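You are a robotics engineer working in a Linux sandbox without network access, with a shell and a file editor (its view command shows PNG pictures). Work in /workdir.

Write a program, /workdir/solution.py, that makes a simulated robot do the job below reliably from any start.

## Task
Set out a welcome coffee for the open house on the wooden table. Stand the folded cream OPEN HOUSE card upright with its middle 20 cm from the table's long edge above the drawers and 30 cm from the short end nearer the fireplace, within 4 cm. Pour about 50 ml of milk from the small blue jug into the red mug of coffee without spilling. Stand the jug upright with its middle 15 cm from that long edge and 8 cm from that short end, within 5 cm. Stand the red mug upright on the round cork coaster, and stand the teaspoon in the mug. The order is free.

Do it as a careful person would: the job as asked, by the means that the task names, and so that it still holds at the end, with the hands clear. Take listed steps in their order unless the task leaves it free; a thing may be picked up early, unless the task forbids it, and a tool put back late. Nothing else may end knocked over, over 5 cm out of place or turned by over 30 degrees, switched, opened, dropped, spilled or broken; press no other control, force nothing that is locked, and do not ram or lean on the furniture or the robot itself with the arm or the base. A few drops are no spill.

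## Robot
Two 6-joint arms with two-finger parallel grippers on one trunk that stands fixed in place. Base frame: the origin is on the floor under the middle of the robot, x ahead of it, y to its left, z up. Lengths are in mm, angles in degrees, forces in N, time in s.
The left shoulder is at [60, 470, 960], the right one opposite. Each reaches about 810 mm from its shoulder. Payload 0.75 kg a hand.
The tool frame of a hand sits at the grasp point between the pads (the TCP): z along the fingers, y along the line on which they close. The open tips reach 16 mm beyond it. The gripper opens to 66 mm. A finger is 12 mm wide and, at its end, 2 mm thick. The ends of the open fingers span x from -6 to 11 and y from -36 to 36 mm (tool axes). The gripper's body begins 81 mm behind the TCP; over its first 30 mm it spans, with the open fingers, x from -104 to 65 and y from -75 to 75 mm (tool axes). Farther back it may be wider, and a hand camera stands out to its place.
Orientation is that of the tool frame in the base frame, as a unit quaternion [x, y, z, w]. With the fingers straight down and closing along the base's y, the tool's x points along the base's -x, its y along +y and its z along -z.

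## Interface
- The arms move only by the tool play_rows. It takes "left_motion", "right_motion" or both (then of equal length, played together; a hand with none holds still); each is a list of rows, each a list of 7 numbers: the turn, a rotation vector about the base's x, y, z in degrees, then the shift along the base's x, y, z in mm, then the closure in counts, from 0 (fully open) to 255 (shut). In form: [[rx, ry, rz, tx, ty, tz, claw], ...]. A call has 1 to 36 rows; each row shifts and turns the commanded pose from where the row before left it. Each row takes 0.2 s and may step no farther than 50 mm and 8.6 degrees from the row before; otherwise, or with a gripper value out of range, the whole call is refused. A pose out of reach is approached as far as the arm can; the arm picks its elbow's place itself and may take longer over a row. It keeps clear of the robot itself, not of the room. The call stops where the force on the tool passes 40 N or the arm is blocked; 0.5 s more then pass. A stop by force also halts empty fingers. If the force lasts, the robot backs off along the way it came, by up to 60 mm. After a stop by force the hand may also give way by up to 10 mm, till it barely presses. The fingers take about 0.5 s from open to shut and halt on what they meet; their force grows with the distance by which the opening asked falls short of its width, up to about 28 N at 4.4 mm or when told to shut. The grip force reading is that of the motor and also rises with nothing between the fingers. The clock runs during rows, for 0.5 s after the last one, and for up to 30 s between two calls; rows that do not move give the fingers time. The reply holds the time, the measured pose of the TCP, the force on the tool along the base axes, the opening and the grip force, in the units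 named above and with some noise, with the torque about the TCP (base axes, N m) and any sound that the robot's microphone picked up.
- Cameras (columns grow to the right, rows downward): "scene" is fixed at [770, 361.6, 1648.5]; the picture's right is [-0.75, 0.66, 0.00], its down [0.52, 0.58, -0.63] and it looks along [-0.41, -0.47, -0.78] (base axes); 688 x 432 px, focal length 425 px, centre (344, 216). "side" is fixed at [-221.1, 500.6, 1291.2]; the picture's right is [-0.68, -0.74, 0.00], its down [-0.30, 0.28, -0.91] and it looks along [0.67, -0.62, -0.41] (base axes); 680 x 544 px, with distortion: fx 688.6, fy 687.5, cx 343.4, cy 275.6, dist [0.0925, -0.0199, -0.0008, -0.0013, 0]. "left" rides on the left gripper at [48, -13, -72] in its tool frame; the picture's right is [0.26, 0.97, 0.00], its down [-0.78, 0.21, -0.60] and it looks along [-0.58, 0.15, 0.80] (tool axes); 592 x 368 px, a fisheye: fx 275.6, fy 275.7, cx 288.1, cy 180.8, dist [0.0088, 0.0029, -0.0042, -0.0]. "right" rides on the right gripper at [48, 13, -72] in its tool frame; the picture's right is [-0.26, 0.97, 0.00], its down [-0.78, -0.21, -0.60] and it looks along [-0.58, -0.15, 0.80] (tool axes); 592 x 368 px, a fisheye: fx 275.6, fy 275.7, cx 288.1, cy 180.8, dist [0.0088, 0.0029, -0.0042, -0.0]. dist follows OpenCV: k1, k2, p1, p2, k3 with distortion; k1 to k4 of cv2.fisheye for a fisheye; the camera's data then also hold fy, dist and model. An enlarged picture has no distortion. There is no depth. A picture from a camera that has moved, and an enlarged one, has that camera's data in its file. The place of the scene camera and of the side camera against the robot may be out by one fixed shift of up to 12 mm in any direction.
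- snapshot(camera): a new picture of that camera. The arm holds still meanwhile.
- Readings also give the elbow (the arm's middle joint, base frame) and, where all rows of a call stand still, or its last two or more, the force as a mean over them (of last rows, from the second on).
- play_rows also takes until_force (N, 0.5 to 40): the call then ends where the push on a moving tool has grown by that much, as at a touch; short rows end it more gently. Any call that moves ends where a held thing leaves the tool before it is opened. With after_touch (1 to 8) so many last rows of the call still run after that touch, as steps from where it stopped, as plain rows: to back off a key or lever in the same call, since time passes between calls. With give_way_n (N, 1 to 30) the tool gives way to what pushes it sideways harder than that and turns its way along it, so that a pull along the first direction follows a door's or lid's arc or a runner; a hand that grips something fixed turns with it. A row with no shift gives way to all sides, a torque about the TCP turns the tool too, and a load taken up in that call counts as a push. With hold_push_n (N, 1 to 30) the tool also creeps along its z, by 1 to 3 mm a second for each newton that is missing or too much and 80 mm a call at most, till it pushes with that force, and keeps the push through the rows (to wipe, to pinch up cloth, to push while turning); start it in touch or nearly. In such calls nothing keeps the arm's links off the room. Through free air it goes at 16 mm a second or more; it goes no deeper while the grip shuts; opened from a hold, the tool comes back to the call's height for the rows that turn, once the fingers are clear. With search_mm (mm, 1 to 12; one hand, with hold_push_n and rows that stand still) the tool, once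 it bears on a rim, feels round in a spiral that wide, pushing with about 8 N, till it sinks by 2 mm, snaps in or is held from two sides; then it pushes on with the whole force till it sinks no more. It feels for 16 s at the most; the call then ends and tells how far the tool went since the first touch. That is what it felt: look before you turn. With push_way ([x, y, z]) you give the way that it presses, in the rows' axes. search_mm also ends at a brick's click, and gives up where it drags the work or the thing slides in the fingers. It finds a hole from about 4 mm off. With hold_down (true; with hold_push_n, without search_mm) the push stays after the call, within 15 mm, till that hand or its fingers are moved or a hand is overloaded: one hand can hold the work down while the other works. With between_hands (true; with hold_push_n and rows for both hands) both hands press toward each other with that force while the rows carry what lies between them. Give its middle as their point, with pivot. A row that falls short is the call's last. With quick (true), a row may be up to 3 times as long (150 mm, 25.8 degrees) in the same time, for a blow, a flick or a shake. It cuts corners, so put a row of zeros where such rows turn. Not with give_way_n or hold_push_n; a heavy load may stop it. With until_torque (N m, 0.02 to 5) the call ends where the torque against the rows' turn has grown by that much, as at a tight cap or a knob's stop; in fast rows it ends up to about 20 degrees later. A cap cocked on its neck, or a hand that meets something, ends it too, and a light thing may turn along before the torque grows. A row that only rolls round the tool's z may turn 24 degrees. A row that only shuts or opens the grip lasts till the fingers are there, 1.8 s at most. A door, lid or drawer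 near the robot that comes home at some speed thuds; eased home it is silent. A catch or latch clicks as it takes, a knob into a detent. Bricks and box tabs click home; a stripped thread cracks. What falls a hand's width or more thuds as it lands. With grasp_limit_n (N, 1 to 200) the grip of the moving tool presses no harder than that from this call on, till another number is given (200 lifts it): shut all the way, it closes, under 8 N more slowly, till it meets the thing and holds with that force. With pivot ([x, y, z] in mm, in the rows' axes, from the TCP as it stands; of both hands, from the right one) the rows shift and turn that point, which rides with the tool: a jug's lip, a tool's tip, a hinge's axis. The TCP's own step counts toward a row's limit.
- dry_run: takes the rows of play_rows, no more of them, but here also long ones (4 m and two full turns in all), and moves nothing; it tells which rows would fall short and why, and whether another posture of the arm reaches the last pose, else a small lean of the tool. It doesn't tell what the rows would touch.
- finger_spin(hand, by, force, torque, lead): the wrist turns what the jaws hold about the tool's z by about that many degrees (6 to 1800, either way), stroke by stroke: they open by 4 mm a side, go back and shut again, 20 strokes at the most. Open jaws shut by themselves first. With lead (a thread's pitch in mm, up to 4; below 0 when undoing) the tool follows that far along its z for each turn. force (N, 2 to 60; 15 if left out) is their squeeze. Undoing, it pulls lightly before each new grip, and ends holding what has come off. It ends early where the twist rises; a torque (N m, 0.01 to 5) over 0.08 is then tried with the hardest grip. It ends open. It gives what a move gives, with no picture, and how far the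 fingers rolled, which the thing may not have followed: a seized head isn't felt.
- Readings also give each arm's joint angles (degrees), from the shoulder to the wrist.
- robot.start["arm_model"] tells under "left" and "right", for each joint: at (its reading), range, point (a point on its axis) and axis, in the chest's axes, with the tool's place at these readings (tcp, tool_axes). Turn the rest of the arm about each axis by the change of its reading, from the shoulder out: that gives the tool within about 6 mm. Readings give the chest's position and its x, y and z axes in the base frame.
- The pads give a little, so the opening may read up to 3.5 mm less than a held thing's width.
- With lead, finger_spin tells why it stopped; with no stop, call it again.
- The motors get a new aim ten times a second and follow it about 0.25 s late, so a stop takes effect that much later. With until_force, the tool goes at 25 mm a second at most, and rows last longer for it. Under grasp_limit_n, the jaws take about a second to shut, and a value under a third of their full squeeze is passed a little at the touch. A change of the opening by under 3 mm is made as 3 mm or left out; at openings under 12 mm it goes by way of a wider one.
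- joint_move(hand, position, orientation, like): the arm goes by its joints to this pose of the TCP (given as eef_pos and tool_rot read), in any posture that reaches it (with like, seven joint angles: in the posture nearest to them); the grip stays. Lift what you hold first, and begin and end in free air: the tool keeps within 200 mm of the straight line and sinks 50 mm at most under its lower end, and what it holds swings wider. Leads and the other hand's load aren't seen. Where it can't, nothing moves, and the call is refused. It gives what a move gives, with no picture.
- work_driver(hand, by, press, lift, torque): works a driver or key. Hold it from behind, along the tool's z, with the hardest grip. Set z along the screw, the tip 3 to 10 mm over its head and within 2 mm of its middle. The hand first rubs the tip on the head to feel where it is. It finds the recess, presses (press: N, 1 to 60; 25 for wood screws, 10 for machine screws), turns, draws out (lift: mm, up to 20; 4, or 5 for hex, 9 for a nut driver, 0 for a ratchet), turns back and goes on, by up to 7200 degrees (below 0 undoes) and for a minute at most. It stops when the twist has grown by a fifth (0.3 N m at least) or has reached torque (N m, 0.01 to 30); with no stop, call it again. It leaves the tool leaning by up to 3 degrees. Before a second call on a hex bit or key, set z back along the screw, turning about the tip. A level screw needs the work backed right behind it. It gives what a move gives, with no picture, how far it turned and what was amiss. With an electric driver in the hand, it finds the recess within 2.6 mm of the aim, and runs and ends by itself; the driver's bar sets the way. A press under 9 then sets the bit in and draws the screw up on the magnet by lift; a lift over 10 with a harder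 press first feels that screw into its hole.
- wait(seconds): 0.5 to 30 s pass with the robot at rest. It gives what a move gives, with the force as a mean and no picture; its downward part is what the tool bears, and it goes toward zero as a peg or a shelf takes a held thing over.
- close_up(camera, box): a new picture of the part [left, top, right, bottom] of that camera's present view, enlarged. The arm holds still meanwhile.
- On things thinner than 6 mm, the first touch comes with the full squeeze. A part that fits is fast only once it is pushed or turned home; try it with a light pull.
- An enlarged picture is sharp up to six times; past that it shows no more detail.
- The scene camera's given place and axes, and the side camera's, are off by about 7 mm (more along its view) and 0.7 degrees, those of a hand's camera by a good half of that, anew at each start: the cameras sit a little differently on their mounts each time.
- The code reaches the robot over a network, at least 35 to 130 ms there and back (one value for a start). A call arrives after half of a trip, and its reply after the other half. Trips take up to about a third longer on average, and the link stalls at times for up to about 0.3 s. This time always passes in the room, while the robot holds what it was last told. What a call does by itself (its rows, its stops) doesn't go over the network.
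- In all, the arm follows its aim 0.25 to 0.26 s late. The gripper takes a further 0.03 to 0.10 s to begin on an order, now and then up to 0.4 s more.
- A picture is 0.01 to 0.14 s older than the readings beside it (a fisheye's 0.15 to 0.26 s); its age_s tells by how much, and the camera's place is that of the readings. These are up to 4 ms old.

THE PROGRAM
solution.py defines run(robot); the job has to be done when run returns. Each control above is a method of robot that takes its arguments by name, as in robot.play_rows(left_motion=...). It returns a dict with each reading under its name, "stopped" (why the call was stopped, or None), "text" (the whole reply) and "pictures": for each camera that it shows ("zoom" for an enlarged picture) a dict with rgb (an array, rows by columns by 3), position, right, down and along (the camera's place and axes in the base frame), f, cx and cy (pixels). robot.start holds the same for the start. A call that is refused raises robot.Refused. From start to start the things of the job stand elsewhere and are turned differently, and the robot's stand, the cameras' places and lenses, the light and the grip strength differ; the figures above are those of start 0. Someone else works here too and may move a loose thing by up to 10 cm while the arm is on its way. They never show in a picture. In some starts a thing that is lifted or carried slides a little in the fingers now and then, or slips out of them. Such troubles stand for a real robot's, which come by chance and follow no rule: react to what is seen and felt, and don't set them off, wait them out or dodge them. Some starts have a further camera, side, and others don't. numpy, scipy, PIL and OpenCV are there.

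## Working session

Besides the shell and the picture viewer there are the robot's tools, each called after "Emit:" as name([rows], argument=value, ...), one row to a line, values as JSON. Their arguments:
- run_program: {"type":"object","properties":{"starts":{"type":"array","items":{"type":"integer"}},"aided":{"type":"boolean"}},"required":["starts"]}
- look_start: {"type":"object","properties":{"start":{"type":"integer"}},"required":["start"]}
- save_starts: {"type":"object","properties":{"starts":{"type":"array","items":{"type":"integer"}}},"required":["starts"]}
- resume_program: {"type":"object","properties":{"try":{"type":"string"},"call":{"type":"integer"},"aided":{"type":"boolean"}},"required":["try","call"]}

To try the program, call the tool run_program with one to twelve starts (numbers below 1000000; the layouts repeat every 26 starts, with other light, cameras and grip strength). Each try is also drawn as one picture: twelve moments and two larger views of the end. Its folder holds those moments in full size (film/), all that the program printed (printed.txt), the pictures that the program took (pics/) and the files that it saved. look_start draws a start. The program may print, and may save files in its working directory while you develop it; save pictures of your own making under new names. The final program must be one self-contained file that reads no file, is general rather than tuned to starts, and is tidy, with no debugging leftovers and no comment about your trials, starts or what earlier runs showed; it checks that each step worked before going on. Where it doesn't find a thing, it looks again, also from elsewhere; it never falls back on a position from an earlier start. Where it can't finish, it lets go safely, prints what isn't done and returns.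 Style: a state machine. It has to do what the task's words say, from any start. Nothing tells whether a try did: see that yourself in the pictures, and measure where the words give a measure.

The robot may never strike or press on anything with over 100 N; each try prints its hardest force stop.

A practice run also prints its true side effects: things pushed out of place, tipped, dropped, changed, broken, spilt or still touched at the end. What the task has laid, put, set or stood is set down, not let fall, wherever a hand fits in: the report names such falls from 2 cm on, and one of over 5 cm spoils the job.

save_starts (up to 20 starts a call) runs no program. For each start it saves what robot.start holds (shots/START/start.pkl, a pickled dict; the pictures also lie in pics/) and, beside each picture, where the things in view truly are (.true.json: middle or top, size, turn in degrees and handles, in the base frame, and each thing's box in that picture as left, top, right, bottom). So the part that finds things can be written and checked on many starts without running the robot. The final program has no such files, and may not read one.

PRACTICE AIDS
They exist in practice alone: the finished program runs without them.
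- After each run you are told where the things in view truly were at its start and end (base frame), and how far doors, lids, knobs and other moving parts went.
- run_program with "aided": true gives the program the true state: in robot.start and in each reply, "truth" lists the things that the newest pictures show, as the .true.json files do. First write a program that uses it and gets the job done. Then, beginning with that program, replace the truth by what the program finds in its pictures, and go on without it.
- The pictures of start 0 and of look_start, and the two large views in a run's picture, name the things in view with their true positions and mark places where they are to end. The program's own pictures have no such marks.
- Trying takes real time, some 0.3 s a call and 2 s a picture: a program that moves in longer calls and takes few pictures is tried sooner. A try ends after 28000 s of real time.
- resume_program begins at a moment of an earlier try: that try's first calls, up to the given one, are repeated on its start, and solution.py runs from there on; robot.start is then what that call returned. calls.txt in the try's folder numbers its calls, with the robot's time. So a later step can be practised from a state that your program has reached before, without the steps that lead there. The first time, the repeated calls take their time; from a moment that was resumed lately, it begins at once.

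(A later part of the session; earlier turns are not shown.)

Emit:
run_program(starts=[560,561,550,563,564,565], aided=true)

```text
start 560: the program ran to its end; ended at 515 s after 344 calls; force stops 1, the hardest at 40 N; side effects: none; picture: runs/044_start560/film.png
truly, at the start (base frame, mm): open house sign middle [569.0, -89.0, 788.0], turned -25.0 degrees; milk jug middle [266.0, 226.0, 810.0], turned 44.0 degrees; mug middle [475.0, 4.0, 807.0], turned -125.0 degrees; coaster top [453.0, 198.0, 766.0], turned 45.0 degrees; teaspoon middle [431.0, 304.0, 767.0], turned 135.0 degrees; coffee mug top [485.0, 18.0, 767.0], turned -125.0 degrees; coaster middle [453.0, 198.0, 763.0], turned 45.0 degrees
truly, at the end (base frame, mm): open house sign middle [569.0, -89.0, 788.0], turned -25.0 degrees; milk jug middle [266.0, 226.0, 810.0], turned 44.0 degrees; mug middle [475.0, 4.0, 807.0], turned -125.0 degrees; coaster top [453.0, 198.0, 766.0], turned 45.0 degrees; teaspoon middle [491.0, -6.0, 832.0], turned 105.0 degrees; coffee mug top [485.0, 18.0, 767.0], turned -125.0 degrees
truly, parts that move: clipboard clip turns from -6 (shut) to 28 (open) degrees: -4.5 at the start, -4.5 to -4.5 on the way, -4.5 at the end; ink pad lid turns from 0 (shut) to 178 (open) degrees: 178 at the start, 178 to 178 on the way, 178 at the end; red zero key slides from 0 (shut) to 6 (open) mm: -0 at the start, -0 to -0 on the way, -0 at the end; tens wheel turns from -10 (shut) to 334 (open) degrees: -0 at the start, -0 to -0 on the way, -0 at the end; left table drawer slides from 0 (shut) to 330 (open) mm: 0 at the start, 0 to 0 on the way, 0 at the end; count key slides from 0 (shut) to 6 (open) mm: -0 at the start, -0 to -0 on the way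, -0 at the end; ones wheel turns from -10 (shut) to 334 (open) degrees: -0 at the start, -0 to -0 on the way, -0 at the end
test drop on its way after 1 tries
carry: let fall
grasp: the left arm was stopped: stopped in row 1 (left hand): the force on the tool passed its limit at 40 N (the readings are from after the stop); the commanded pose is now the measured one
test drop on its way after 4 tries
carry: let fall
last tries 1
Not done: the card does not stand at its place; the mug does not stand on the coaster; the jug has not poured and gone to its place (0 ml of milk poured)

start 561: the program ran to its end; ended at 536 s after 348 calls; force stops 0; side effects: none; picture: runs/044_start561/film.png
truly, at the start (base frame, mm): open house sign middle [549.0, 53.0, 788.0], turned 13.0 degrees; milk jug middle [310.0, 267.0, 810.0], turned 45.0 degrees; mug middle [371.0, 160.0, 807.0], turned 14.0 degrees; coaster top [453.0, 269.0, 766.0], turned 45.0 degrees; teaspoon middle [431.0, 375.0, 767.0], turned 135.0 degrees; coffee mug top [354.0, 156.0, 767.0], turned 14.0 degrees; coaster middle [453.0, 269.0, 763.0], turned 45.0 degrees; sign-in sheet middle [603.0, 448.0, 763.0], its own corners [[428.0, 426.0, 763.0], [581.0, 273.0, 764.0], [778.0, 470.0, 764.0], [626.0, 623.0, 764.0]], 100% lying open; clipboard middle [615.0, 460.0, 769.0], turned 45.0 degrees
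truly, at the end (base frame, mm): open house sign middle [549.0, 53.0, 788.0], turned 13.0 degrees; milk jug middle [310.0, 267.0, 810.0], turned 45.0 degrees; mug middle [371.0, 160.0, 807.0], turned 15.0 degrees; coaster top [453.0, 270.0, 766.0], turned 45.0 degrees; teaspoon middle [504.0, 200.0, 768.0], turned -117.0 degrees; coffee mug top [354.0, 156.0, 767.0], turned 15.0 degrees; sign-in sheet middle [603.0, 448.0, 763.0], its own corners [[428.0, 426.0, 763.0], [581.0, 273.0, 764.0], [778.0, 470.0, 764.0], [626.0, 623.0, 764.0]], 100% lying open; clipboard middle [615.0, 459.0, 769.0], turned 45.0 degrees; coaster middle [453.0, 270.0, 763.0], turned 45.0 degrees
truly, parts that move: left table drawer slides from 0 (shut) to 330 (open) mm: 0 at the start, 0 to 0 on the way, 0 at the end; red zero key slides from 0 (shut) to 6 (open) mm: -0 at the start, -0 to -0 on the way, -0 at the end; clipboard clip turns from -6 (shut) to 28 (open) degrees: -4.5 at the start, -4.6 to -4.5 on the way, -4.6 at the end; ink pad lid turns from 0 (shut) to 178 (open) degrees: 178 at the start, 178 to 178 on the way, 178 at the end; tens wheel turns from -10 (shut) to 334 (open) degrees: -0 at the start, -0 to -0 on the way, -0 at the end; count key slides from 0 (shut) to 6 (open) mm: -0 at the start, -0 to -0 on the way, -0 at the end
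test drop on its way after 1 tries
carry: let fall
test drop on its way after 2 tries
carry: let fall
the spoon is not to be found
last tries 1
Not done: the card does not stand at its place; the mug does not stand on the coaster; the spoon does not stand in the mug; the jug has not poured and gone to its place (0 ml of milk poured)

start 550: the program ran to its end; ended at 401 s after 290 calls; force stops 0; side effects: none; picture: runs/044_start550/film.png
truly, at the start (base frame, mm): open house sign middle [551.0, -50.0, 788.0], turned 2.0 degrees; milk jug middle [267.0, 143.0, 810.0], turned 59.0 degrees; mug middle [355.0, 35.0, 807.0], turned 49.0 degrees; coaster top [453.0, 127.0, 766.0], turned 45.0 degrees; teaspoon middle [431.0, 233.0, 767.0], turned 135.0 degrees; coffee mug top [343.0, 22.0, 767.0], turned 49.0 degrees; coaster middle [453.0, 127.0, 763.0], turned 45.0 degrees
truly, at the end (base frame, mm): open house sign middle [551.0, -50.0, 788.0], turned 2.0 degrees; milk jug middle [267.0, 143.0, 810.0], turned 59.0 degrees; mug middle [355.0, 35.0, 807.0], turned 49.0 degrees; coaster top [453.0, 127.0, 766.0], turned 45.0 degrees; teaspoon middle [357.0, 22.0, 827.0], turned 179.0 degrees; coffee mug top [343.0, 22.0, 767.0], turned 49.0 degrees
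truly, parts that move: clipboard clip turns from -6 (shut) to 28 (open) degrees: -4.5 at the start, -4.8 to -4.5 on the way, -4.6 at the end; left table drawer slides from 0 (shut) to 330 (open) mm: 0 at the start, 0 to 0 on the way, 0 at the end; ink pad lid turns from 0 (shut) to 178 (open) degrees: 178 at the start, 178 to 178 on the way, 178 at the end; red zero key slides from 0 (shut) to 6 (open) mm: -0 at the start, -0 to -0 on the way, -0 at the end
test drop over the papers after 1 tries
carry: let fall
test drop over the papers after 2 tries
carry: let fall
test drop over the papers after 2 tries
carry: let fall
last tries 2
Not done: the card does not stand at its place; the mug does not stand on the coaster; the jug has not poured and gone to its place (0 ml of milk poured)

start 563: the program ran to its end; ended at 557 s after 373 calls; force stops 0; side effects: none; picture: runs/044_start563/film.png
truly, at the start (base frame, mm): open house sign middle [487.0, -23.0, 788.0], turned -145.0 degrees; milk jug middle [302.0, 200.0, 810.0], turned 46.0 degrees; mug middle [376.0, 89.0, 807.0], turned -30.0 degrees; coaster top [453.0, 198.0, 766.0], turned 45.0 degrees; teaspoon middle [431.0, 304.0, 767.0], turned 135.0 degrees; coffee mug top [361.0, 98.0, 767.0], turned -30.0 degrees; coaster middle [453.0, 198.0, 763.0], turned 45.0 degrees
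truly, at the end (base frame, mm): open house sign middle [487.0, -23.0, 788.0], turned -145.0 degrees; milk jug middle [277.0, 208.0, 810.0], turned 60.0 degrees; mug middle [376.0, 89.0, 807.0], turned -30.0 degrees; coaster top [453.0, 198.0, 766.0], turned 45.0 degrees; teaspoon middle [384.0, 99.0, 832.0], turned -161.0 degrees; coffee mug top [361.0, 98.0, 767.0], turned -30.0 degrees; sign-in sheet middle [603.0, 377.0, 763.0], its own corners [[428.0, 355.0, 763.0], [581.0, 202.0, 764.0], [778.0, 399.0, 764.0], [626.0, 552.0, 764.0]], 100% lying open; clipboard middle [615.0, 389.0, 769.0], turned 45.0 degrees
truly, parts that move: left table drawer slides from 0 (shut) to 330 (open) mm: 0 at the start, 0 to 0 on the way, 0 at the end; clipboard clip turns from -6 (shut) to 28 (open) degrees: -4.5 at the start, -4.5 to -4.5 on the way, -4.5 at the end; ink pad lid turns from 0 (shut) to 178 (open) degrees: 178 at the start, 178 to 178 on the way, 178 at the end; red zero key slides from 0 (shut) to 6 (open) mm: -0 at the start, -0 to -0 on the way, -0 at the end; tens wheel turns from -10 (shut) to 334 (open) degrees: -0 at the start, -0 to -0 on the way, -0 at the end; count key slides from 0 (shut) to 6 (open) mm: -0 at the start, -0 to -0 on the way, -0 at the end
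test drop on its way after 1 tries
carry: let fall
test drop on its way after 3 tries
carry: let fall
last tries 1
Not done: the card does not stand at its place; the mug does not stand on the coaster; the jug has not poured and gone to its place (0 ml of milk poured)

start 564: the program ran to its end; ended at 451 s after 308 calls; force stops 0; side effects: none; picture: runs/044_start564/film.png
truly, at the start (base frame, mm): open house sign middle [564.0, -1.0, 788.0], turned 0.0 degrees; host's table top [1004.0, -57.0, 760.0], turned 45.0 degrees; milk jug middle [268.0, 192.0, 810.0], turned 109.0 degrees; mug middle [369.0, 69.0, 807.0], turned -28.0 degrees; coaster top [453.0, 198.0, 766.0], turned 45.0 degrees; teaspoon middle [431.0, 304.0, 767.0], turned 135.0 degrees; coffee mug top [353.0, 77.0, 767.0], turned -28.0 degrees; coaster middle [453.0, 198.0, 763.0], turned 45.0 degrees
truly, at the end (base frame, mm): open house sign middle [564.0, -1.0, 788.0], turned 0.0 degrees; milk jug middle [268.0, 192.0, 810.0], turned 109.0 degrees; mug middle [369.0, 69.0, 807.0], turned -28.0 degrees; coaster top [452.0, 198.0, 766.0], turned 45.0 degrees; teaspoon middle [330.0, 86.0, 832.0], turned -25.0 degrees; coffee mug top [353.0, 77.0, 767.0], turned -28.0 degrees; sign-in sheet middle [603.0, 377.0, 763.0], its own corners [[428.0, 355.0, 763.0], [581.0, 202.0, 764.0], [779.0, 399.0, 764.0], [626.0, 552.0, 764.0]], 100% lying open
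truly, parts that move: clipboard clip turns from -6 (shut) to 28 (open) degrees: -4.5 at the start, -4.5 to -4.5 on the way, -4.5 at the end; left table drawer slides from 0 (shut) to 330 (open) mm: 0 at the start, 0 to 0 on the way, 0 at the end; ink pad lid turns from 0 (shut) to 178 (open) degrees: 178 at the start, 178 to 178 on the way, 178 at the end; red zero key slides from 0 (shut) to 6 (open) mm: -0 at the start, -0 to -0 on the way, -0 at the end
test drop on its way after 1 tries
carry: let fall
test drop on its way after 3 tries
carry: let fall
last tries 1
Not done: the card does not stand at its place; the mug does not stand on the coaster; the jug has not poured and gone to its place (0 ml of milk poured)

start 565: the program ran to its end; ended at 345 s after 194 calls; force stops 0; side effects: teaspoon was dropped, not set down; picture: runs/044_start565/film.png
truly, at the start (base frame, mm): open house sign middle [600.0, -28.0, 788.0], turned -173.0 degrees; milk jug middle [256.0, 206.0, 810.0], turned 37.0 degrees; mug middle [326.0, 123.0, 807.0], turned 53.0 degrees; coaster top [453.0, 198.0, 766.0], turned 45.0 degrees; teaspoon middle [431.0, 304.0, 767.0], turned 135.0 degrees; coffee mug top [315.0, 109.0, 767.0], turned 53.0 degrees; coaster middle [453.0, 198.0, 763.0], turned 45.0 degrees; sign-in sheet middle [603.0, 377.0, 763.0], its own corners [[428.0, 355.0, 763.0], [581.0, 202.0, 764.0], [778.0, 399.0, 764.0], [626.0, 552.0, 764.0]], 100% lying open; clipboard middle [615.0, 389.0, 769.0], turned 45.0 degrees
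truly, at the end (base frame, mm): open house sign middle [600.0, -28.0, 788.0], turned -173.0 degrees; milk jug middle [256.0, 206.0, 810.0], turned 37.0 degrees; mug middle [326.0, 123.0, 807.0], turned 53.0 degrees; coaster top [453.0, 198.0, 766.0], turned 45.0 degrees; teaspoon middle [294.0, 97.0, 834.0], turned 27.0 degrees; coffee mug top [315.0, 109.0, 767.0], turned 53.0 degrees
truly, parts that move: clipboard clip turns from -6 (shut) to 28 (open) degrees: -4.5 at the start, -4.5 to -4.5 on the way, -4.5 at the end; left table drawer slides from 0 (shut) to 330 (open) mm: 0 at the start, 0 to 0 on the way, 0 at the end; ink pad lid turns from 0 (shut) to 178 (open) degrees: 178 at the start, 178 to 178 on the way, 178 at the end; red zero key slides from 0 (shut) to 6 (open) mm: -0 at the start, -0 to -0 on the way, -0 at the end
test drop on its way after 1 tries
carry: let fall
last tries 1
Not done: the card does not stand at its place; the mug does not stand on the coaster; the jug has not poured and gone to its place (0 ml of milk poured)
```

```bash
cd /workdir && cat dev/show.sh; grep -n "DROP" runs/044_start561/log.txt; awk '/DROP 2/{f=1} f' runs/044_start561/log.txt | grep -v 'go [0-9]* calls\|fingers' | cut -c1-260 | head -90
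```

```text
#!/bin/bash
# show.sh dir from to : compact log
awk -v a=${2:-0} -v b=${3:-99999} '{n=substr($0,2)+0; if(n>=a&&n<=b)print}' /workdir/runs/$1/log.txt | grep -v "${4:-^$}" | sed 's/ hand \(\[[^]]*\] *\)*/ /; s/ lead \[[^]]*\]//; s/  */ /g; s/\[ /[/g; s/ \]/]/g' | cut -c1-210
50:[103   175] DROP 1 on its way after tries 1 ends at [291.4 236.9 173.6 161.5] low 143
87:[145   222] DROP 2 on its way after tries 2 ends at [ 65.6 276.6 149.6 186.4] low 144
[145   222] DROP 2 on its way after tries 2 ends at [ 65.6 276.6 149.6 186.4] low 144
[147   226] TROUBLE let fall
[147   226] == recover spoon cpu 46
[147   226] == release spoon cpu 46
[147   226] == withdraw spoon cpu 46
[153   232]   fit car+:1.4/1.4,1.0/1.0,1.4/1.4,1.0/1.0 coa+:1.7/1.9 jug+:2.2/2.7,2.1/2.1 mug+:1.8/2.7,2.2/2.4,1.1/1.5 spo!:0.0/1.6,0.1/2.3
[155   232]   seek spoon True 0.07 -> 0.68 [-4.4 -1.  18.7 68.  20.  -0.5] lean 0.0 z -0.0
[157   232]   fit car+:1.4/1.4,1.0/1.0,1.4/1.4,1.0/1.0 coa+:1.7/1.9 jug+:2.2/2.7,2.1/2.1 mug+:1.8/2.7,2.2/2.4,1.1/1.5 spo!:0.0/1.8,1.0/2.3
[157   232]   obs l  car(-1 -1 1) coa(1 -1 0) jug(2 1 0) mug(1 0 -1) spo(-44 -23 31) hand [ 0.3 -0.2  0.1  0.4  0.1 -0.4]  missing {'spoon'}
[157   232] == inspect spoon cpu 51
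[160   243]   fit car+:0.8/0.8,1.0/1.0,0.9/0.9,1.0/1.0 coa+:1.2/1.3 jug+:1.4/1.8,2.0/2.0 mug+:1.3/2.0,1.7/2.0,0.5/0.5 spo!:0.0/1.0,0.3/1.3
[162   243]   seek spoon True 0.04 -> 0.63 [-4.4 -0.5  9.4 48.  12.  -0.5] lean 0.0 z -0.0
[164   243]   fit car+:0.8/0.8,1.0/1.0,0.9/0.9,1.0/1.0 coa+:1.2/1.3 jug+:1.4/1.8,2.0/2.0 mug+:1.3/2.0,1.8/2.0,0.5/0.5 spo!:0.8/1.0,0.4/1.3
[164   243]   obs   car(-1 -1 1) coa(1 -1 0) jug(2 1 -0) mug(1 0 -0) spo(-44 -23 31) hand  missing {'spoon'}
[164   243] == search  cpu 57
[171   260]   fit car+:1.7/1.8,1.0/1.0,1.9/1.9,1.0/1.0 coa+:2.1/2.2 jug+:1.7/2.2,3.0/3.0 mug+:1.8/2.6,1.9/2.3,1.0/1.4 spo!:0.0/2.0,0.2/2.3
[173   260]   seek spoon True 0.04 -> 0.69 [-4.7 -0.9 19.2 64.  12.  -0.5] lean 0.0 z -0.0
[175   260]   fit car+:1.7/1.8,1.0/1.0,1.9/1.9,1.0/1.0 coa+:2.1/2.2 jug+:1.7/2.2,3.0/3.0 mug+:1.8/2.6,1.8/2.3,1.0/1.4 spo!:0.1/2.0,0.9/2.3
[175   260]   obs l  car(-1 -1 1) coa(1 -1 0) jug(2 1 -0) mug(1 0 -1) spo(-44 -23 31) hand [ 0.2 -0.3 -0.  -0.  -0.8  0.1]  missing {'spoon'}
[175   260] == search  cpu 61
[182   278]   fit car+:1.7/1.8,2.0/2.0,1.9/1.9,2.0/2.0 coa+:2.2/2.3 jug+:1.4/1.8,2.2/2.2 mug+:1.9/2.9,2.3/2.8,1.3/1.5 spo!:0.0/2.0,0.0/2.3
[184   278]   seek spoon True 0.01 -> 0.83 [ -0.7  -4.3 151.7  92.  112.    0.1] lean 0.0 z 0.0
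[186   278]   fit car+:1.7/1.8,2.0/2.0,1.9/1.9,2.0/2.0 coa+:2.2/2.3 jug+:1.4/1.8,2.2/2.2 mug+:1.9/2.9,2.3/2.8,1.3/1.5 spo!:0.6/2.0,1.6/2.3
[186   278]   obs l  car(-1 -1 1) coa(1 -1 0) jug(1 1 -0) mug(1 0 -1) spo(-44 -23 31) hand [-0.   0.1 -0.  -0.4 -0.  -0.3]  missing {'spoon'}
[186   278] == search  cpu 68
[186   278] == look_into_mug  cpu 68
[193   302]   fit car+:1.5/1.6,1.0/1.0,1.6/1.6,1.0/1.0 coa+:2.2/2.3 jug+:2.4/2.8,2.3/2.3 mug+:2.0/3.0,2.7/3.0,0.8/0.8 spo!:0.0/1.7,0.0/1.3
[195   302]   seek spoon True 0.04 -> 0.80 [ -2.9  -1.3  37.9 128.  152.    0.2] lean 0.0 z -0.0
[197   302]   fit car+:1.5/1.6,1.0/1.0,1.6/1.6,1.0/1.0 coa+:2.2/2.3 jug+:2.4/2.8,2.3/2.3 mug+:2.0/3.0,2.8/3.0,0.8/0.8 spo!:0.7/2.5,1.3/2.5
[197   302]   obs l  car(-1 -1 1) coa(1 -1 0) jug(2 1 -0) mug(1 0 -0) spo(-44 -23 31) hand [-0.2 -0.1 -0.3  0.  -0.4 -0.7]  missing {'spoon'}
[203   311]   fit car+:1.5/1.6,1.0/1.0,1.5/1.5,1.0/1.0 coa+:2.1/2.3 jug+:2.4/2.8,2.3/2.3 mug+:2.0/3.0,2.7/3.0,0.8/0.8 spo!:0.0/1.7,0.0/1.3
[205   311]   seek spoon True 0.04 -> 0.84 [ -2.9   1.6 -66.4 128.  160.    0.1] lean 0.0 z -0.0
[207   311]   fit car+:1.5/1.6,1.0/1.0,1.5/1.5,1.0/1.0 coa+:2.1/2.3 jug+:2.4/2.8,2.3/2.3 mug+:2.0/3.0,2.7/3.0,0.8/0.8 spo!:0.6/2.4,1.0/2.3
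[207   311]   obs l  car(-1 -1 1) coa(1 -1 0) jug(1 1 -0) mug(1 0 -0) spo(-44 -23 31) hand [-0.2 -0.  -0.3  0.2 -0.8 -0.7]  missing {'spoon'}
[214   328]   fit car+:1.5/1.6,1.0/1.0,1.6/1.6,1.0/1.0 coa+:1.6/1.7 jug+:1.8/2.2,2.0/2.0 mug+:1.7/2.8,2.6/3.0,1.2/1.5 spo!:0.1/1.3,0.2/1.9
[216   328]   seek spoon True 0.01 -> 1.12 [ -3.2   1.7 -59.4 132.  164.    0.4] lean 0.0 z -0.0
[218   328]   fit car+:1.5/1.6,1.0/1.0,1.6/1.6,1.0/1.0 coa+:1.6/1.7 jug+:1.8/2.2,2.0/2.0 mug+:1.7/2.8,2.6/3.0,1.2/1.5 spo!:0.6/2.7,1.4/3.0
[218   328]   obs l  car(-1 -1 1) coa(1 -1 0) jug(1 1 -0) mug(1 0 -0) spo(-44 -23 31) hand [ 0.3 -0.1 -0.2 -0.6  0.9  0.7]  missing {'spoon'}
[225   347]   fit car+:0.8/0.8,1.0/1.0,0.9/0.9,1.0/1.0 coa+:1.5/1.6 jug+:2.0/2.5,2.1/2.1 mug+:1.7/2.8,2.7/3.0,1.1/1.3 spo!:0.0/2.0,0.0/2.0
[227   347]   seek spoon True 0.01 -> 0.79 [ -0.7  -4.3 151.7  92.  108.    0.1] lean 0.0 z -0.0
[229   347]   fit car+:0.8/0.8,1.0/1.0,0.9/0.9,1.0/1.0 coa+:1.4/1.6 jug+:2.0/2.5,2.1/2.1 mug+:1.7/2.8,2.7/3.0,1.1/1.3 spo!:0.5/2.0,1.6/2.3
[229   347]   obs l  car(-1 -1 1) coa(1 -1 0) jug(2 1 -0) mug(1 0 -0) spo(-44 -23 31) hand [ 0.3 -0.2  0.3 -0.9 -1.  -0.3]  missing {'spoon'}
[231   347]   into mug 9 16 [23.6 23.5  3.7  0.5 11.3 22.6]
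[231   347] == search  cpu 88
[239   373]   fit car+:1.3/1.4,1.0/1.0,1.4/1.4,1.0/1.0 coa+:1.5/1.6 jug+:2.2/2.8,2.2/2.2 mug+:1.8/3.0,2.7/3.0,1.1/1.5 spo!:0.0/2.0,0.0/1.9
[241   373]   seek spoon True 0.03 -> 0.75 [ -3.1   0.3 -18.2  60.   12.   -0.2] lean 0.0 z -0.0
[243   373]   fit car+:1.3/1.4,1.0/1.0,1.4/1.4,1.0/1.0 coa+:1.5/1.6 jug+:2.3/2.8,2.2/2.2 mug+:1.8/3.0,2.7/3.0,1.1/1.5 spo!:0.9/2.0,0.6/2.3
[243   373]   obs l  car(-0 -1 1) coa(1 -1 0) jug(2 1 -0) mug(1 0 -1) spo(-44 -23 31) hand [ 0.  -0.1  0.1  0.4 -0.2  0. ]  missing {'spoon'}
[250   386]   fit car+:1.3/1.4,1.0/1.0,1.4/1.4,1.0/1.0 coa+:1.9/2.0 jug+:2.0/2.6,2.8/2.9 mug+:1.9/3.0,2.8/3.0,1.0/1.5 spo!:0.4/2.0,1.6/2.3
[252   386]   seek spoon False 1.24 -> 1.24 [0. 0. 0. 0. 0. 0.] lean 3.4 z -2.3
[252   386]   obs l  car(-1 -1 1) coa(1 -1 0) jug(2 1 -0) mug(1 0 -1) spo(44 87 -180) hand [ 0.  -0.2  0.2 -0.3  0.1 -0.3]  missing {'spoon'}
[252   386] == search  cpu 101
[258   396]   fit car+:1.3/1.3,1.0/1.0,1.4/1.4,1.0/1.0 coa+:2.1/2.3 jug+:1.4/1.8,2.5/2.5 mug+:1.5/2.6,2.4/2.7,1.2/1.2 spo!:0.5/2.0,1.5/2.3
[260   396]   seek spoon False 1.19 -> 1.19 [0. 0. 0. 0. 0. 0.] lean 3.6 z -2.6
[260   396]   obs l  car(-0 -1 1) coa(1 -1 0) jug(2 1 0) mug(1 0 -0) spo(44 87 -180) hand [ 0.1  0.4  0.3  0.2 -0.8 -1.1]  missing {'spoon'}
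[267   409]   fit car+:1.8/1.8,1.0/1.0,1.9/1.9,1.0/1.0 coa+:1.8/1.9 jug+:1.4/1.8,2.0/2.0 mug+:1.4/2.4,2.4/2.6,1.4/1.5 spo!:0.6/2.1,1.6/2.3
[269   409]   seek spoon False 1.29 -> 1.29 [0. 0. 0. 0. 0. 0.] lean 3.5 z -1.4
[269   409]   obs l  car(-1 -1 1) coa(1 -1 0) jug(1 1 -0) mug(1 0 -0) spo(48 91 -180) hand [ 0.2  0.   0.4 -0.3 -0.   0.1]  missing {'spoon'}
[269   409] == search  cpu 113
[269   409] == look_into_mug  cpu 113
[275   420]   fit car+:1.2/1.2,1.0/1.0,1.4/1.4,1.0/1.0 coa+:1.2/1.3 jug+:2.0/2.6,3.0/3.0 mug+:1.8/3.0,2.8/3.0,1.1/1.1 spo!:0.4/1.1,0.9/1.3
[277   420]   seek spoon False 0.73 -> 0.73 [0. 0. 0. 0. 0. 0.] lean 3.0 z -1.7
[277   420]   obs l  car(-1 -1 1) coa(1 -1 0) jug(1 1 -0) mug(1 -0 -0) spo(48 91 -180) hand [ 0.3  0.2  0.4  0.3 -1.1  0. ]  missing {'spoon'}
[283   436]   fit car+:1.5/1.6,1.0/1.0,1.6/1.6,1.0/1.0 coa+:1.6/1.7 jug+:1.8/2.2,2.0/2.0 mug+:1.7/2.7,2.5/3.0,1.2/1.4 spo!:0.8/2.2,1.7/2.3
[285   436]   seek spoon False 1.09 -> 1.09 [0. 0. 0. 0. 0. 0.] lean 3.6 z -0.8
[285   436]   obs l  car(-1 -1 1) coa(1 -1 0) jug(1 0 -0) mug(1 -0 -0) spo(48 91 -180) hand [ 0.2 -0.  -0.1 -0.7  0.1  0.2]  missing {'spoon'}
[291   446]   fit car+:1.4/1.6,1.0/1.0,1.5/1.6,1.0/1.0 coa+:1.6/1.8 jug+:1.9/2.3,2.1/2.1 mug+:1.7/2.7,2.5/3.0,1.2/1.4 spo!:0.9/2.2,1.7/2.3
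[293   446]   seek spoon True 0.97 -> 1.19 [ -2.9  -2.8 147.   32.   40.    1.5] lean 0.0 z -0.0
[295   446]   fit car+:1.4/1.6,1.0/1.0,1.5/1.6,1.0/1.0 coa+:1.6/1.8 jug+:1.9/2.3,2.1/2.1 mug+:1.7/2.7,2.6/3.0,1.2/1.4 spo!:0.7/3.0,1.5/3.0
[295   446]   obs l  car(-0 -1 1) coa(1 -1 0) jug(1 0 -0) mug(1 -0 -0) spo(48 91 -180) hand [ 0.3 -0.1 -0.3 -0.8  0.5  0.2]  missing {'spoon'}
[302   466]   fit car+:0.8/0.8,1.0/1.0,0.9/0.9,1.0/1.0 coa+:1.4/1.6 jug+:2.0/2.5,2.1/2.1 mug+:1.7/2.8,2.7/3.0,1.1/1.3 spo!:0.5/2.1,1.6/2.3
[304   466]   seek spoon False 1.24 -> 1.24 [0. 0. 0. 0. 0. 0.] lean 3.9 z -1.2
[304   466]   obs l  car(-1 -1 1) coa(1 -1 0) jug(2 0 -0) mug(1 -0 -0) spo(48 91 -180) hand [ 0.2 -0.2  0.2 -0.9 -0.8  0.2]  missing {'spoon'}
[306   466]   into mug 66 34 [14.1 17.2 14.3  6.4 15.   9. ]
[306   466] == search  cpu 137
[312   476]   fit car+:0.8/0.8,1.0/1.0,0.9/0.9,1.0/1.0 coa+:2.1/2.2 jug+:2.0/2.5,2.8/2.8 mug+:1.9/3.0,2.8/3.0,1.2/1.5 spo!:0.4/1.7,1.6/2.3
[314   476]   seek spoon False 1.28 -> 1.28 [0. 0. 0. 0. 0. 0.] lean 3.3 z -1.6
[314   476]   obs l  car(-1 -2 1) coa(1 -1 0) jug(1 0 -0) mug(1 -0 -1) spo(48 91 -180) hand [ 0.3 -0.2  0.1 -0.6  0.7 -0.2]  missing {'spoon'}
[321   489]   fit car+:0.8/0.8,1.0/1.0,0.9/0.9,1.0/1.0 coa+:1.8/1.9 jug+:2.3/2.8,3.0/3.0 mug+:1.7/2.5,2.4/2.6,0.5/0.5 spo!:0.7/3.0,0.9/2.2
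[323   489]   seek spoon True 0.65 -> 0.97 [  1.    0.6 -93.  -12.  -12.    3.7] lean 0.0 z -0.0
[325   489]   fit car+:0.8/0.8,1.0/1.0,0.9/0.9,1.0/1.0 coa+:1.8/1.9 jug+:2.3/2.8,3.0/3.0 mug+:1.7/2.5,2.4/2.6,0.5/0.5 spo!:0.4/3.0,1.4/3.0
[325   489]   obs l  car(-0 -2 1) coa(1 -2 0) jug(2 0 -0) mug(1 -0 -0) spo(-28 267 -9) hand [ 0.2 -0.   0.1 -0.6  0.4  0.6]  missing {'spoon'}
[325   489] == search  cpu 151
[332   511]   fit car+:1.5/1.5,1.0/1.0,1.6/1.6,1.0/1.0 coa+:2.0/2.3 jug+:2.0/2.5,2.0/2.0 mug+:1.8/3.0,2.7/3.0,1.5/1.5 spo!:0.7/2.5,0.8/1.8
[334   511]   seek spoon True 0.71 -> 0.95 [  1.3   1.6 -96.  -12.  -12.    4.4] lean 0.0 z -0.0
[336   511]   fit car+:1.5/1.5,1.0/1.0,1.6/1.6,1.0/1.0 coa+:2.0/2.3 jug+:2.0/2.5,2.0/2.0 mug+:1.8/3.0,2.8/3.0,1.5/1.5 spo!:0.5/3.0,1.4/3.0
[336   511]   obs l  car(-0 -2 1) coa(1 -1 0) jug(2 0 -0) mug(1 -0 -0) spo(-28 267 -9) hand [ 0.1  0.   0.2  0.3  0.5 -0.4]  missing {'spoon'}
[343   523]   fit car+:1.8/1.8,1.0/1.0,1.9/1.9,1.0/1.0 coa+:2.0/2.2 jug+:1.5/2.0,2.8/3.0 mug+:1.4/2.3,2.2/2.5,1.2/1.2 spo!:0.8/2.0,0.5/2.3
[345   523]   seek spoon True 0.70 -> 0.74 [   0.1    0.8 -109.6 -200.   -28.    -0.4] lean 0.0 z -0.0
[347   523]   fit car+:1.8/1.8,1.0/1.0,1.9/1.9,1.0/1.0 coa+:2.0/2.2 jug+:1.5/2.0,2.8/3.0 mug+:1.3/2.3,2.2/2.5,1.2/1.2 spo!:0.3/1.5,0.6/2.0
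```

```bash
cd /workdir && awk '/DROP 1/{f=1} f' runs/044_start560/log.txt | grep -v 'fingers' | cut -c1-240 | grep -n "DROP\|errand\|grasp lean\|REPLY\|TROUBLE\|== " | head -70
```

```text
1:[104   205] DROP 1 on its way after tries 1 ends at [173.4 167.8 128.1 276.3] low 83
2:[105   207] REPLY play_rows None [('heard', 'thud')] 
3:[106   208] TROUBLE let fall
4:[106   208] == recover spoon cpu 44
5:[106   208] == release spoon cpu 44
6:[106   208] == withdraw spoon cpu 44
12:[116   213] == inspect spoon cpu 50
15:[119   224] == choose  cpu 51
16:[119   224]   errand spoon left aside_aim hand lean 0 at [46.3  0.  22. ] leeway 17 move 315 14 s
17:[119   224] == approach spoon cpu 66
26:[151   272]   grasp lean 9.4 z [5.5 0.1] truth {'centre': [474.0, 129.0, 771.0], 'tilt': 18, 'foot_top_z': [756.0, 785.0]} ends [164.2 173.2 151.4 311.6]
27:[151   272] == grasp spoon cpu 68
29:[153   276] == lift spoon cpu 68
33:[159   280] == carry spoon cpu 68
37:[165   288] == lower spoon cpu 71
43:[174   298] == release spoon cpu 73
44:[174   298] == withdraw spoon cpu 73
48:[180   304] == inspect spoon cpu 73
51:[183   310] == choose  cpu 74
52:[183   310]   errand spoon left aim hand lean 10 at [92.8  0.  17.2] leeway 29 move 10 0 s
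53:[183   310] == approach spoon cpu 74
63:[208   336]   grasp lean 4.4 z [-0.7 -2.2] truth {'centre': [368.0, 190.0, 767.0], 'tilt': 0, 'foot_top_z': [760.0, 774.0]} ends [174.6  74.9  75.7 173.2]
64:[208   336] == grasp spoon cpu 75
66:[210   338] REPLY play_rows stopped in row 1 (left hand): the force on the tool passed its limit at 40 N (the readings are from after the stop); the commanded pose is now the measured one [] 
67:[210   338] TROUBLE the left arm was stopped: stopped in row 1 (left hand): the force on the tool passed its limit at 40 N (the readings are from after the stop); the commanded pose is now the measured one
68:[210   338] == recover spoon cpu 75
69:[210   338] == withdraw spoon cpu 75
73:[217   344] == inspect spoon cpu 76
76:[220   349] == choose  cpu 76
77:[220   349]   errand spoon left aim hand lean 10 at [92.8  0.  17.2] leeway 26 move 10 0 s
78:[220   349] == approach spoon cpu 76
87:[248   376]   grasp lean 3.1 z [-1.1 -1.4] truth {'centre': [365.0, 189.0, 767.0], 'tilt': 0, 'foot_top_z': [760.0, 774.0]} ends [172.2  73.5  73.3 172. ]
88:[248   376] == grasp spoon cpu 78
90:[250   380] == lift spoon cpu 78
94:[256   384] == carry spoon cpu 78
96:[258   391] DROP 2 on its way after tries 4 ends at [ 87.  327.   42.9 380.1] low 111
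97:[260   394] TROUBLE let fall
98:[260   394] == recover spoon cpu 78
99:[260   394] == release spoon cpu 78
100:[260   394] == withdraw spoon cpu 78
106:[270   399] == inspect spoon cpu 84
111:[277   410] == search  cpu 89
116:[287   420] == search  cpu 94
121:[297   430] == search  cpu 99
122:[297   430] == look_into_mug  cpu 99
141:[343   503] == finish  cpu 126
142:[344   515] == report  cpu 126
```

```bash
cd /workdir && ls runs/044_start561/*.jpg | sed -n '1,200p' | tr '\n' ' ' | sed 's#runs/044_start561/##g'; python - <<'EOF'
import cv2
a=cv2.imread('/workdir/runs/044_start561/v175.jpg'); b=cv2.imread('/workdir/runs/044_start561/v243.jpg')
import numpy as np
w=max(a.shape[1],b.shape[1])
cv2.imwrite('/tmp/x.png',np.vstack([np.pad(i,((0,0),(0,w-i.shape[1]),(0,0))) for i in (a,b)]))
EOF
```

```text
v006.jpg v018.jpg v024.jpg v029.jpg v034.jpg v046.jpg v051.jpg v056.jpg v061.jpg v066.jpg v074.jpg v086.jpg v093.jpg v101.jpg v111.jpg v114.jpg v120.jpg v127.jpg v135.jpg v143.jpg v157.jpg v164.jpg v175.jpg v186.jpg v197.jpg v207.jpg v218.jpg v229.jpg v231mug.jpg v243.jpg v252.jpg v260.jpg v269.jpg v277.jpg v285.jpg v295.jpg v304.jpg v306mug.jpg v314.jpg v325.jpg v336.jpg v347.jpg 
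```

View /tmp/x.png

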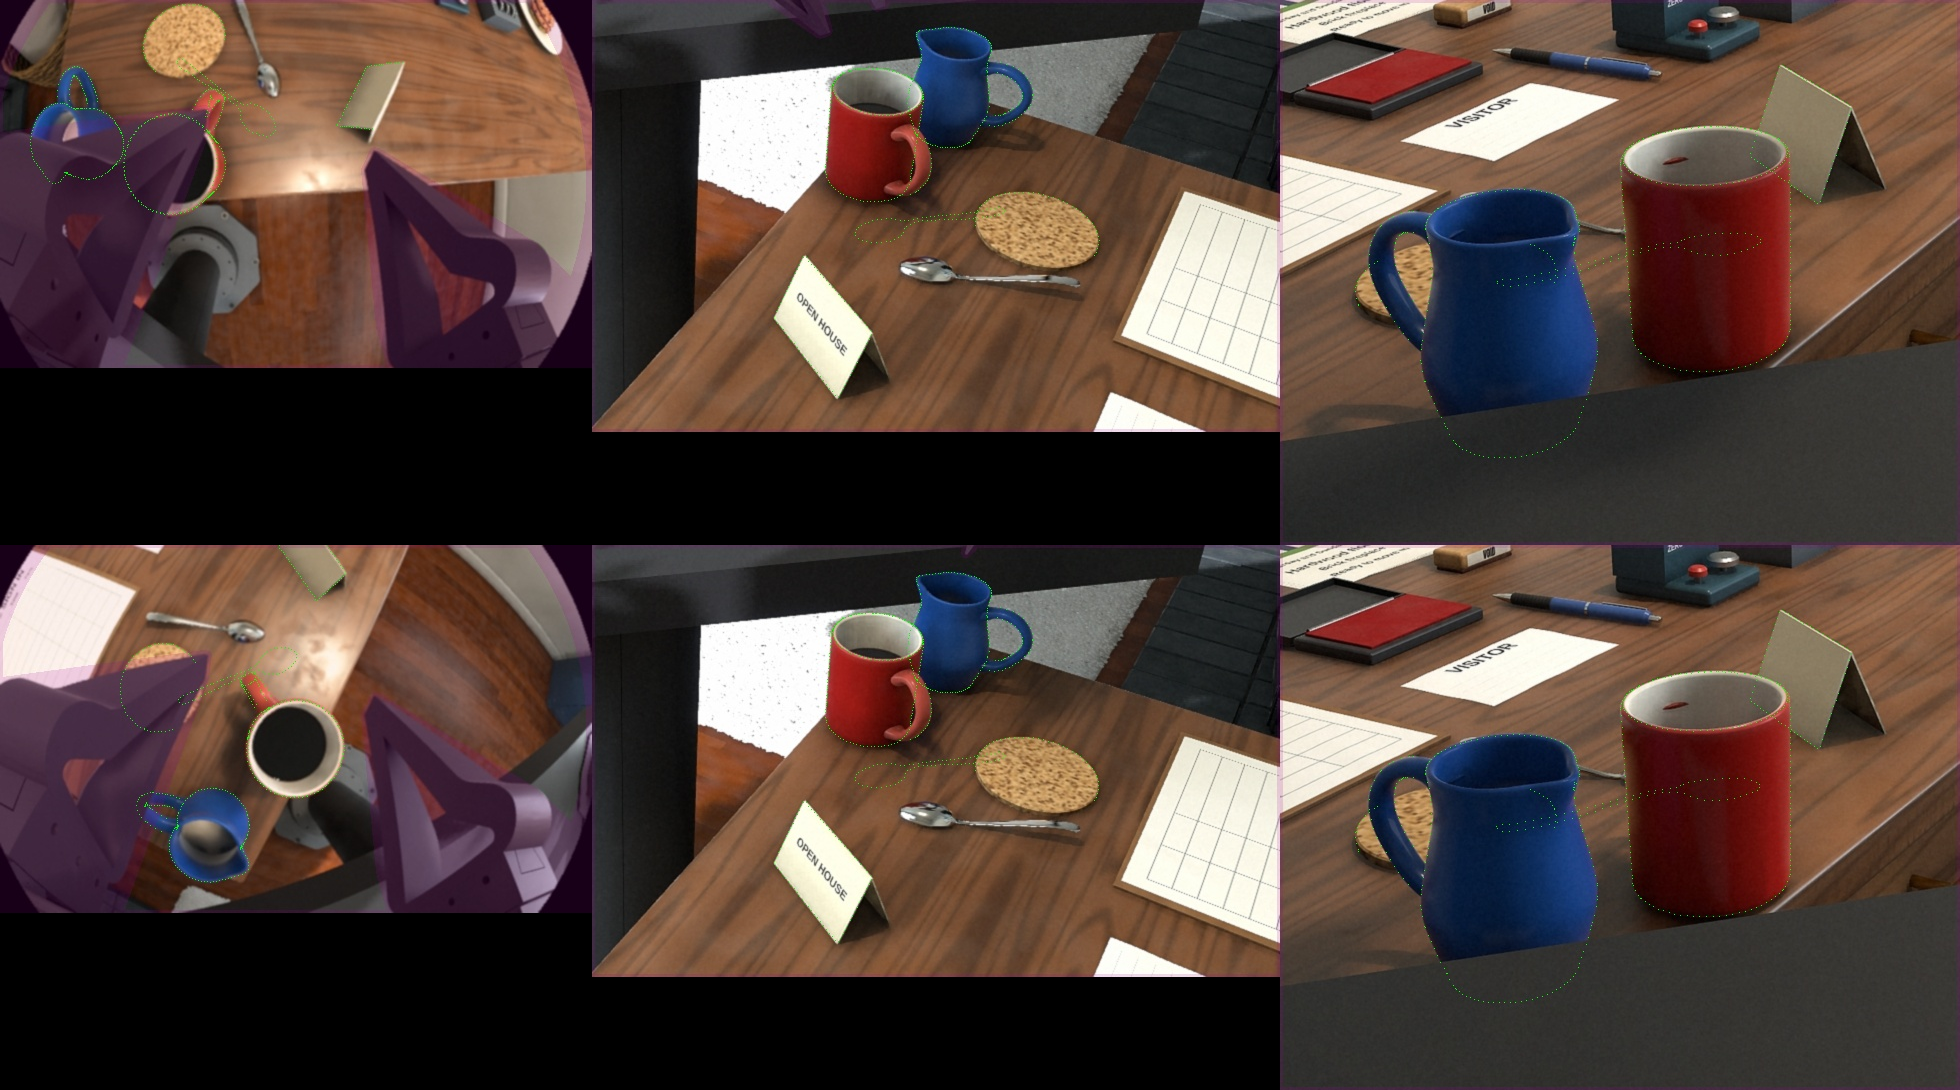

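```bash
cd /workdir && grep -n "class Spoon" -A75 src/20_shapes.py; grep -n "^def standing" -A8 src/*.py; grep -n "^def resting" -A25 src/*.py; python - <<'EOF'
import cv2,numpy as np
a=cv2.imread('/workdir/runs/044_start561/v243.jpg'); b=cv2.imread('/workdir/runs/044_start561/v093.jpg')
c=cv2.resize(a[220:320,880:1110],None,fx=5,fy=5,interpolation=cv2.INTER_CUBIC); d=cv2.resize(a[40:140,100:330],None,fx=5,fy=5,interpolation=cv2.INTER_CUBIC)
cv2.imwrite('/tmp/x.png',np.vstack([c,d]))
EOF
```

```text
194:class Spoon:
195-    """The teaspoon, with its origin under the bowl and its handle toward x."""
196-
197-    radius, height = 14.0, 14.0
198-    turns, turn_step, blob_error, extent = 360, 3, 8, 120.0
199-    middle, tip, end = np.array([(0, 0, 10.0), (-22, 0, 11.0), (117.6, 0, 3.1)])
200-    # Along the spoon: x, half width, height of the edge.
201-    stations = np.array([(-22.0, 1.3, 11.1), (-19.0, 7.2, 11.2), (-11.7, 11.4, 11.1), (-1.6, 14.2, 10.7),
202-                         (8.5, 14.0, 10.7), (16.7, 10.2, 11.7), (22.6, 2.9, 13.0), (35.3, 1.8, 13.6), (60.1, 2.9, 9.2),
203-                         (84.8, 4.0, 4.2), (109.7, 4.6, 1.9), (115.7, 4.1, 2.7), (117.6, 1.6, 3.1)])
204-    feet = polyline([(-12, 0, 4), (0, 0, 0), (15, 0, 6), (35, 0, 12), (85, 0, 3), (110, 0, 0)], 2)
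205-
206-    def __init__(self, kind, spans):
207-        self.kind = kind
208-        border = np.vstack([self.stations * [1, -1, 1], self.stations[::-1]])
209-        self.parts = self.body = [Edge(border, kind, span=span) for span in spans]
210-        self.cloud = np.vstack([part.points[::2] for part in self.parts] + [border[:1] * [1, 0, 0]])
211-
212-    def gap(self, p):
213-        x, half, top = self.stations.T
214-        across = np.abs(p[..., 1]) - np.interp(p[..., 0], x, half)
215-        along = np.maximum(x[0] - p[..., 0], p[..., 0] - x[-1])
216-        return level_gap(np.maximum(across, along), np.abs(p[..., 2] - np.interp(p[..., 0], x, top) + 3) - 3)
217-
218-    def bulk(self, p):
219-        return np.full(p.shape[:-1], 99.0)
220-
221-
222-class Slab:
223-    """The plate of the robot's trunk."""
224-
225-    middle, half, extent = np.array([-14.0, 0, 800]), np.array([188.0, 604, 37]), 640.0
226-    cloud = middle + half * np.array(list(itertools.product((1, -1), repeat=3)))
227-
228-    def gap(self, p):
229-        beyond = np.abs(p - self.middle) - self.half
230-        return level_gap(beyond[..., :2].max(-1), beyond[..., 2])
231-
232-    bulk = gap
233-
234-
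235-def spout(z, angle):
236-    return 8.5 * np.clip((z - 81.8) / 18.2, 0, 1) * np.exp(-((np.pi - np.abs(angle)) / 0.34) ** 2)
237-
238-
239-# Profiles are pairs of height and radius; handles are pairs of distance from the axis and height.
240-JUG = Vessel("blue",
241-             profile=[(0, 23.0), (0.3, 26.1), (1.5, 27.5), (10, 30.5), (20, 33.9), (30, 36.7), (38, 37.5), (46, 36.4),
242-                      (56, 34.2), (66, 31.9), (76, 30.0), (84, 29.7), (92, 30.2), (98.5, 31.1), (99.7, 30.9),
243-                      (100, 29.0)],
244-             handle=[(33.0, 29.8), (50.4, 33.0), (60.5, 42.9), (69.3, 56.6), (68.9, 74.4), (53.3, 87.0), (30.0, 83.0)],
245-             thick=4.3, wide=6.6, bulge=spout)
246-MUG = Vessel("red",
247-             profile=[(0, 32.0), (0.5, 34.8), (2, 37.0), (5, 38.0), (20, 38.3), (50, 38.9), (93, 39.6), (94.6, 39.5),
248-                      (95, 37.0)],
249-             handle=[(37.3, 21.4), (54.6, 24.4), (65.4, 39.0), (70.8, 52.0), (69.0, 67.2), (57.1, 79.9), (38.0, 76.2)],
250-             thick=4.6, wide=7.3, rim=38.5)
251-JUG_LIP, MUG_BORE, MUG_FLOOR = np.array([-39.0, 0, 100]), 35.5, 7.0
252-SHAPES = {"jug": JUG, "mug": MUG, "coaster": Disc(), "card": Tent(), "spoon": Spoon("steel", [(0, 22), (22, 120)])}
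253-STRAY_SPOON = Spoon("stray", [(0, 22), (22, 120)])
254-# Off the table the spoon mirrors whatever is round it, and in the mug only its handle shows.
255-HELD_SPOON, DIPPED_SPOON = Spoon("shiny", [(0, 120)]), Spoon("shiny", [(60, 120)])
256-
257-
258-def resting(shape, T, centre, radius):
259-    """The lowest pose of a shape under a pose, with a coaster of this radius lying about a centre."""
260-    level = standing(T[:2, 3], yaw_of(T), TABLE_Z)
261-    ground = Disc.height * (np.linalg.norm((apply(level, shape.feet) - centre)[:, :2], axis=1) < radius)
262-    if not ground.any():
263-        return level
264-    plane = np.insert(shape.feet[:, :2], 2, 1, axis=1)
265-    slope_x, slope_y, height = linprog(plane.mean(0), -plane, shape.feet[:, 2] - ground, bounds=(None, None)).x
266-    return level @ pose(rot(np.degrees([slope_y, -slope_x, 0])), height * UP)
267-
268-
269-def spoon_in_mug(turn, slope, foot=None):
src/10_geometry.py:102:def standing(xy, yaw, z):
src/10_geometry.py-103-    return pose(rot_z(yaw), [xy[0], xy[1], z])
src/10_geometry.py-104-
src/10_geometry.py-105-
src/10_geometry.py-106-def tool_axes(z, x_hint):
src/10_geometry.py-107-    z = unit(z)
src/10_geometry.py-108-    x = unit(x_hint - z * (z @ x_hint))
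src/10_geometry.py-109-    return np.column_stack([x, np.cross(z, x), z])
src/10_geometry.py-110-
src/20_shapes.py:258:def resting(shape, T, centre, radius):
src/20_shapes.py-259-    """The lowest pose of a shape under a pose, with a coaster of this radius lying about a centre."""
src/20_shapes.py-260-    level = standing(T[:2, 3], yaw_of(T), TABLE_Z)
src/20_shapes.py-261-    ground = Disc.height * (np.linalg.norm((apply(level, shape.feet) - centre)[:, :2], axis=1) < radius)
src/20_shapes.py-262-    if not ground.any():
src/20_shapes.py-263-        return level
src/20_shapes.py-264-    plane = np.insert(shape.feet[:, :2], 2, 1, axis=1)
src/20_shapes.py-265-    slope_x, slope_y, height = linprog(plane.mean(0), -plane, shape.feet[:, 2] - ground, bounds=(None, None)).x
src/20_shapes.py-266-    return level @ pose(rot(np.degrees([slope_y, -slope_x, 0])), height * UP)
src/20_shapes.py-267-
src/20_shapes.py-268-
src/20_shapes.py-269-def spoon_in_mug(turn, slope, foot=None):
src/20_shapes.py-270-    """The spoon's pose in the mug, leaning toward `turn` with its tip `foot` behind the middle of the floor.
src/20_shapes.py-271-    Without `foot` it rests on the rim."""
src/20_shapes.py-272-    if foot is None:
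src/20_shapes.py-273-        foot = (MUG.height - MUG_FLOOR) * math.tan(math.radians(slope)) - MUG_BORE + 8
src/20_shapes.py-274-    R = rot_y(slope - 90)
src/20_shapes.py-275-    return pose(rot_z(turn)) @ pose(R, [-foot, 0, MUG_FLOOR + 1] - R @ Spoon.tip)
src/20_shapes.py-276-
src/20_shapes.py-277-
```

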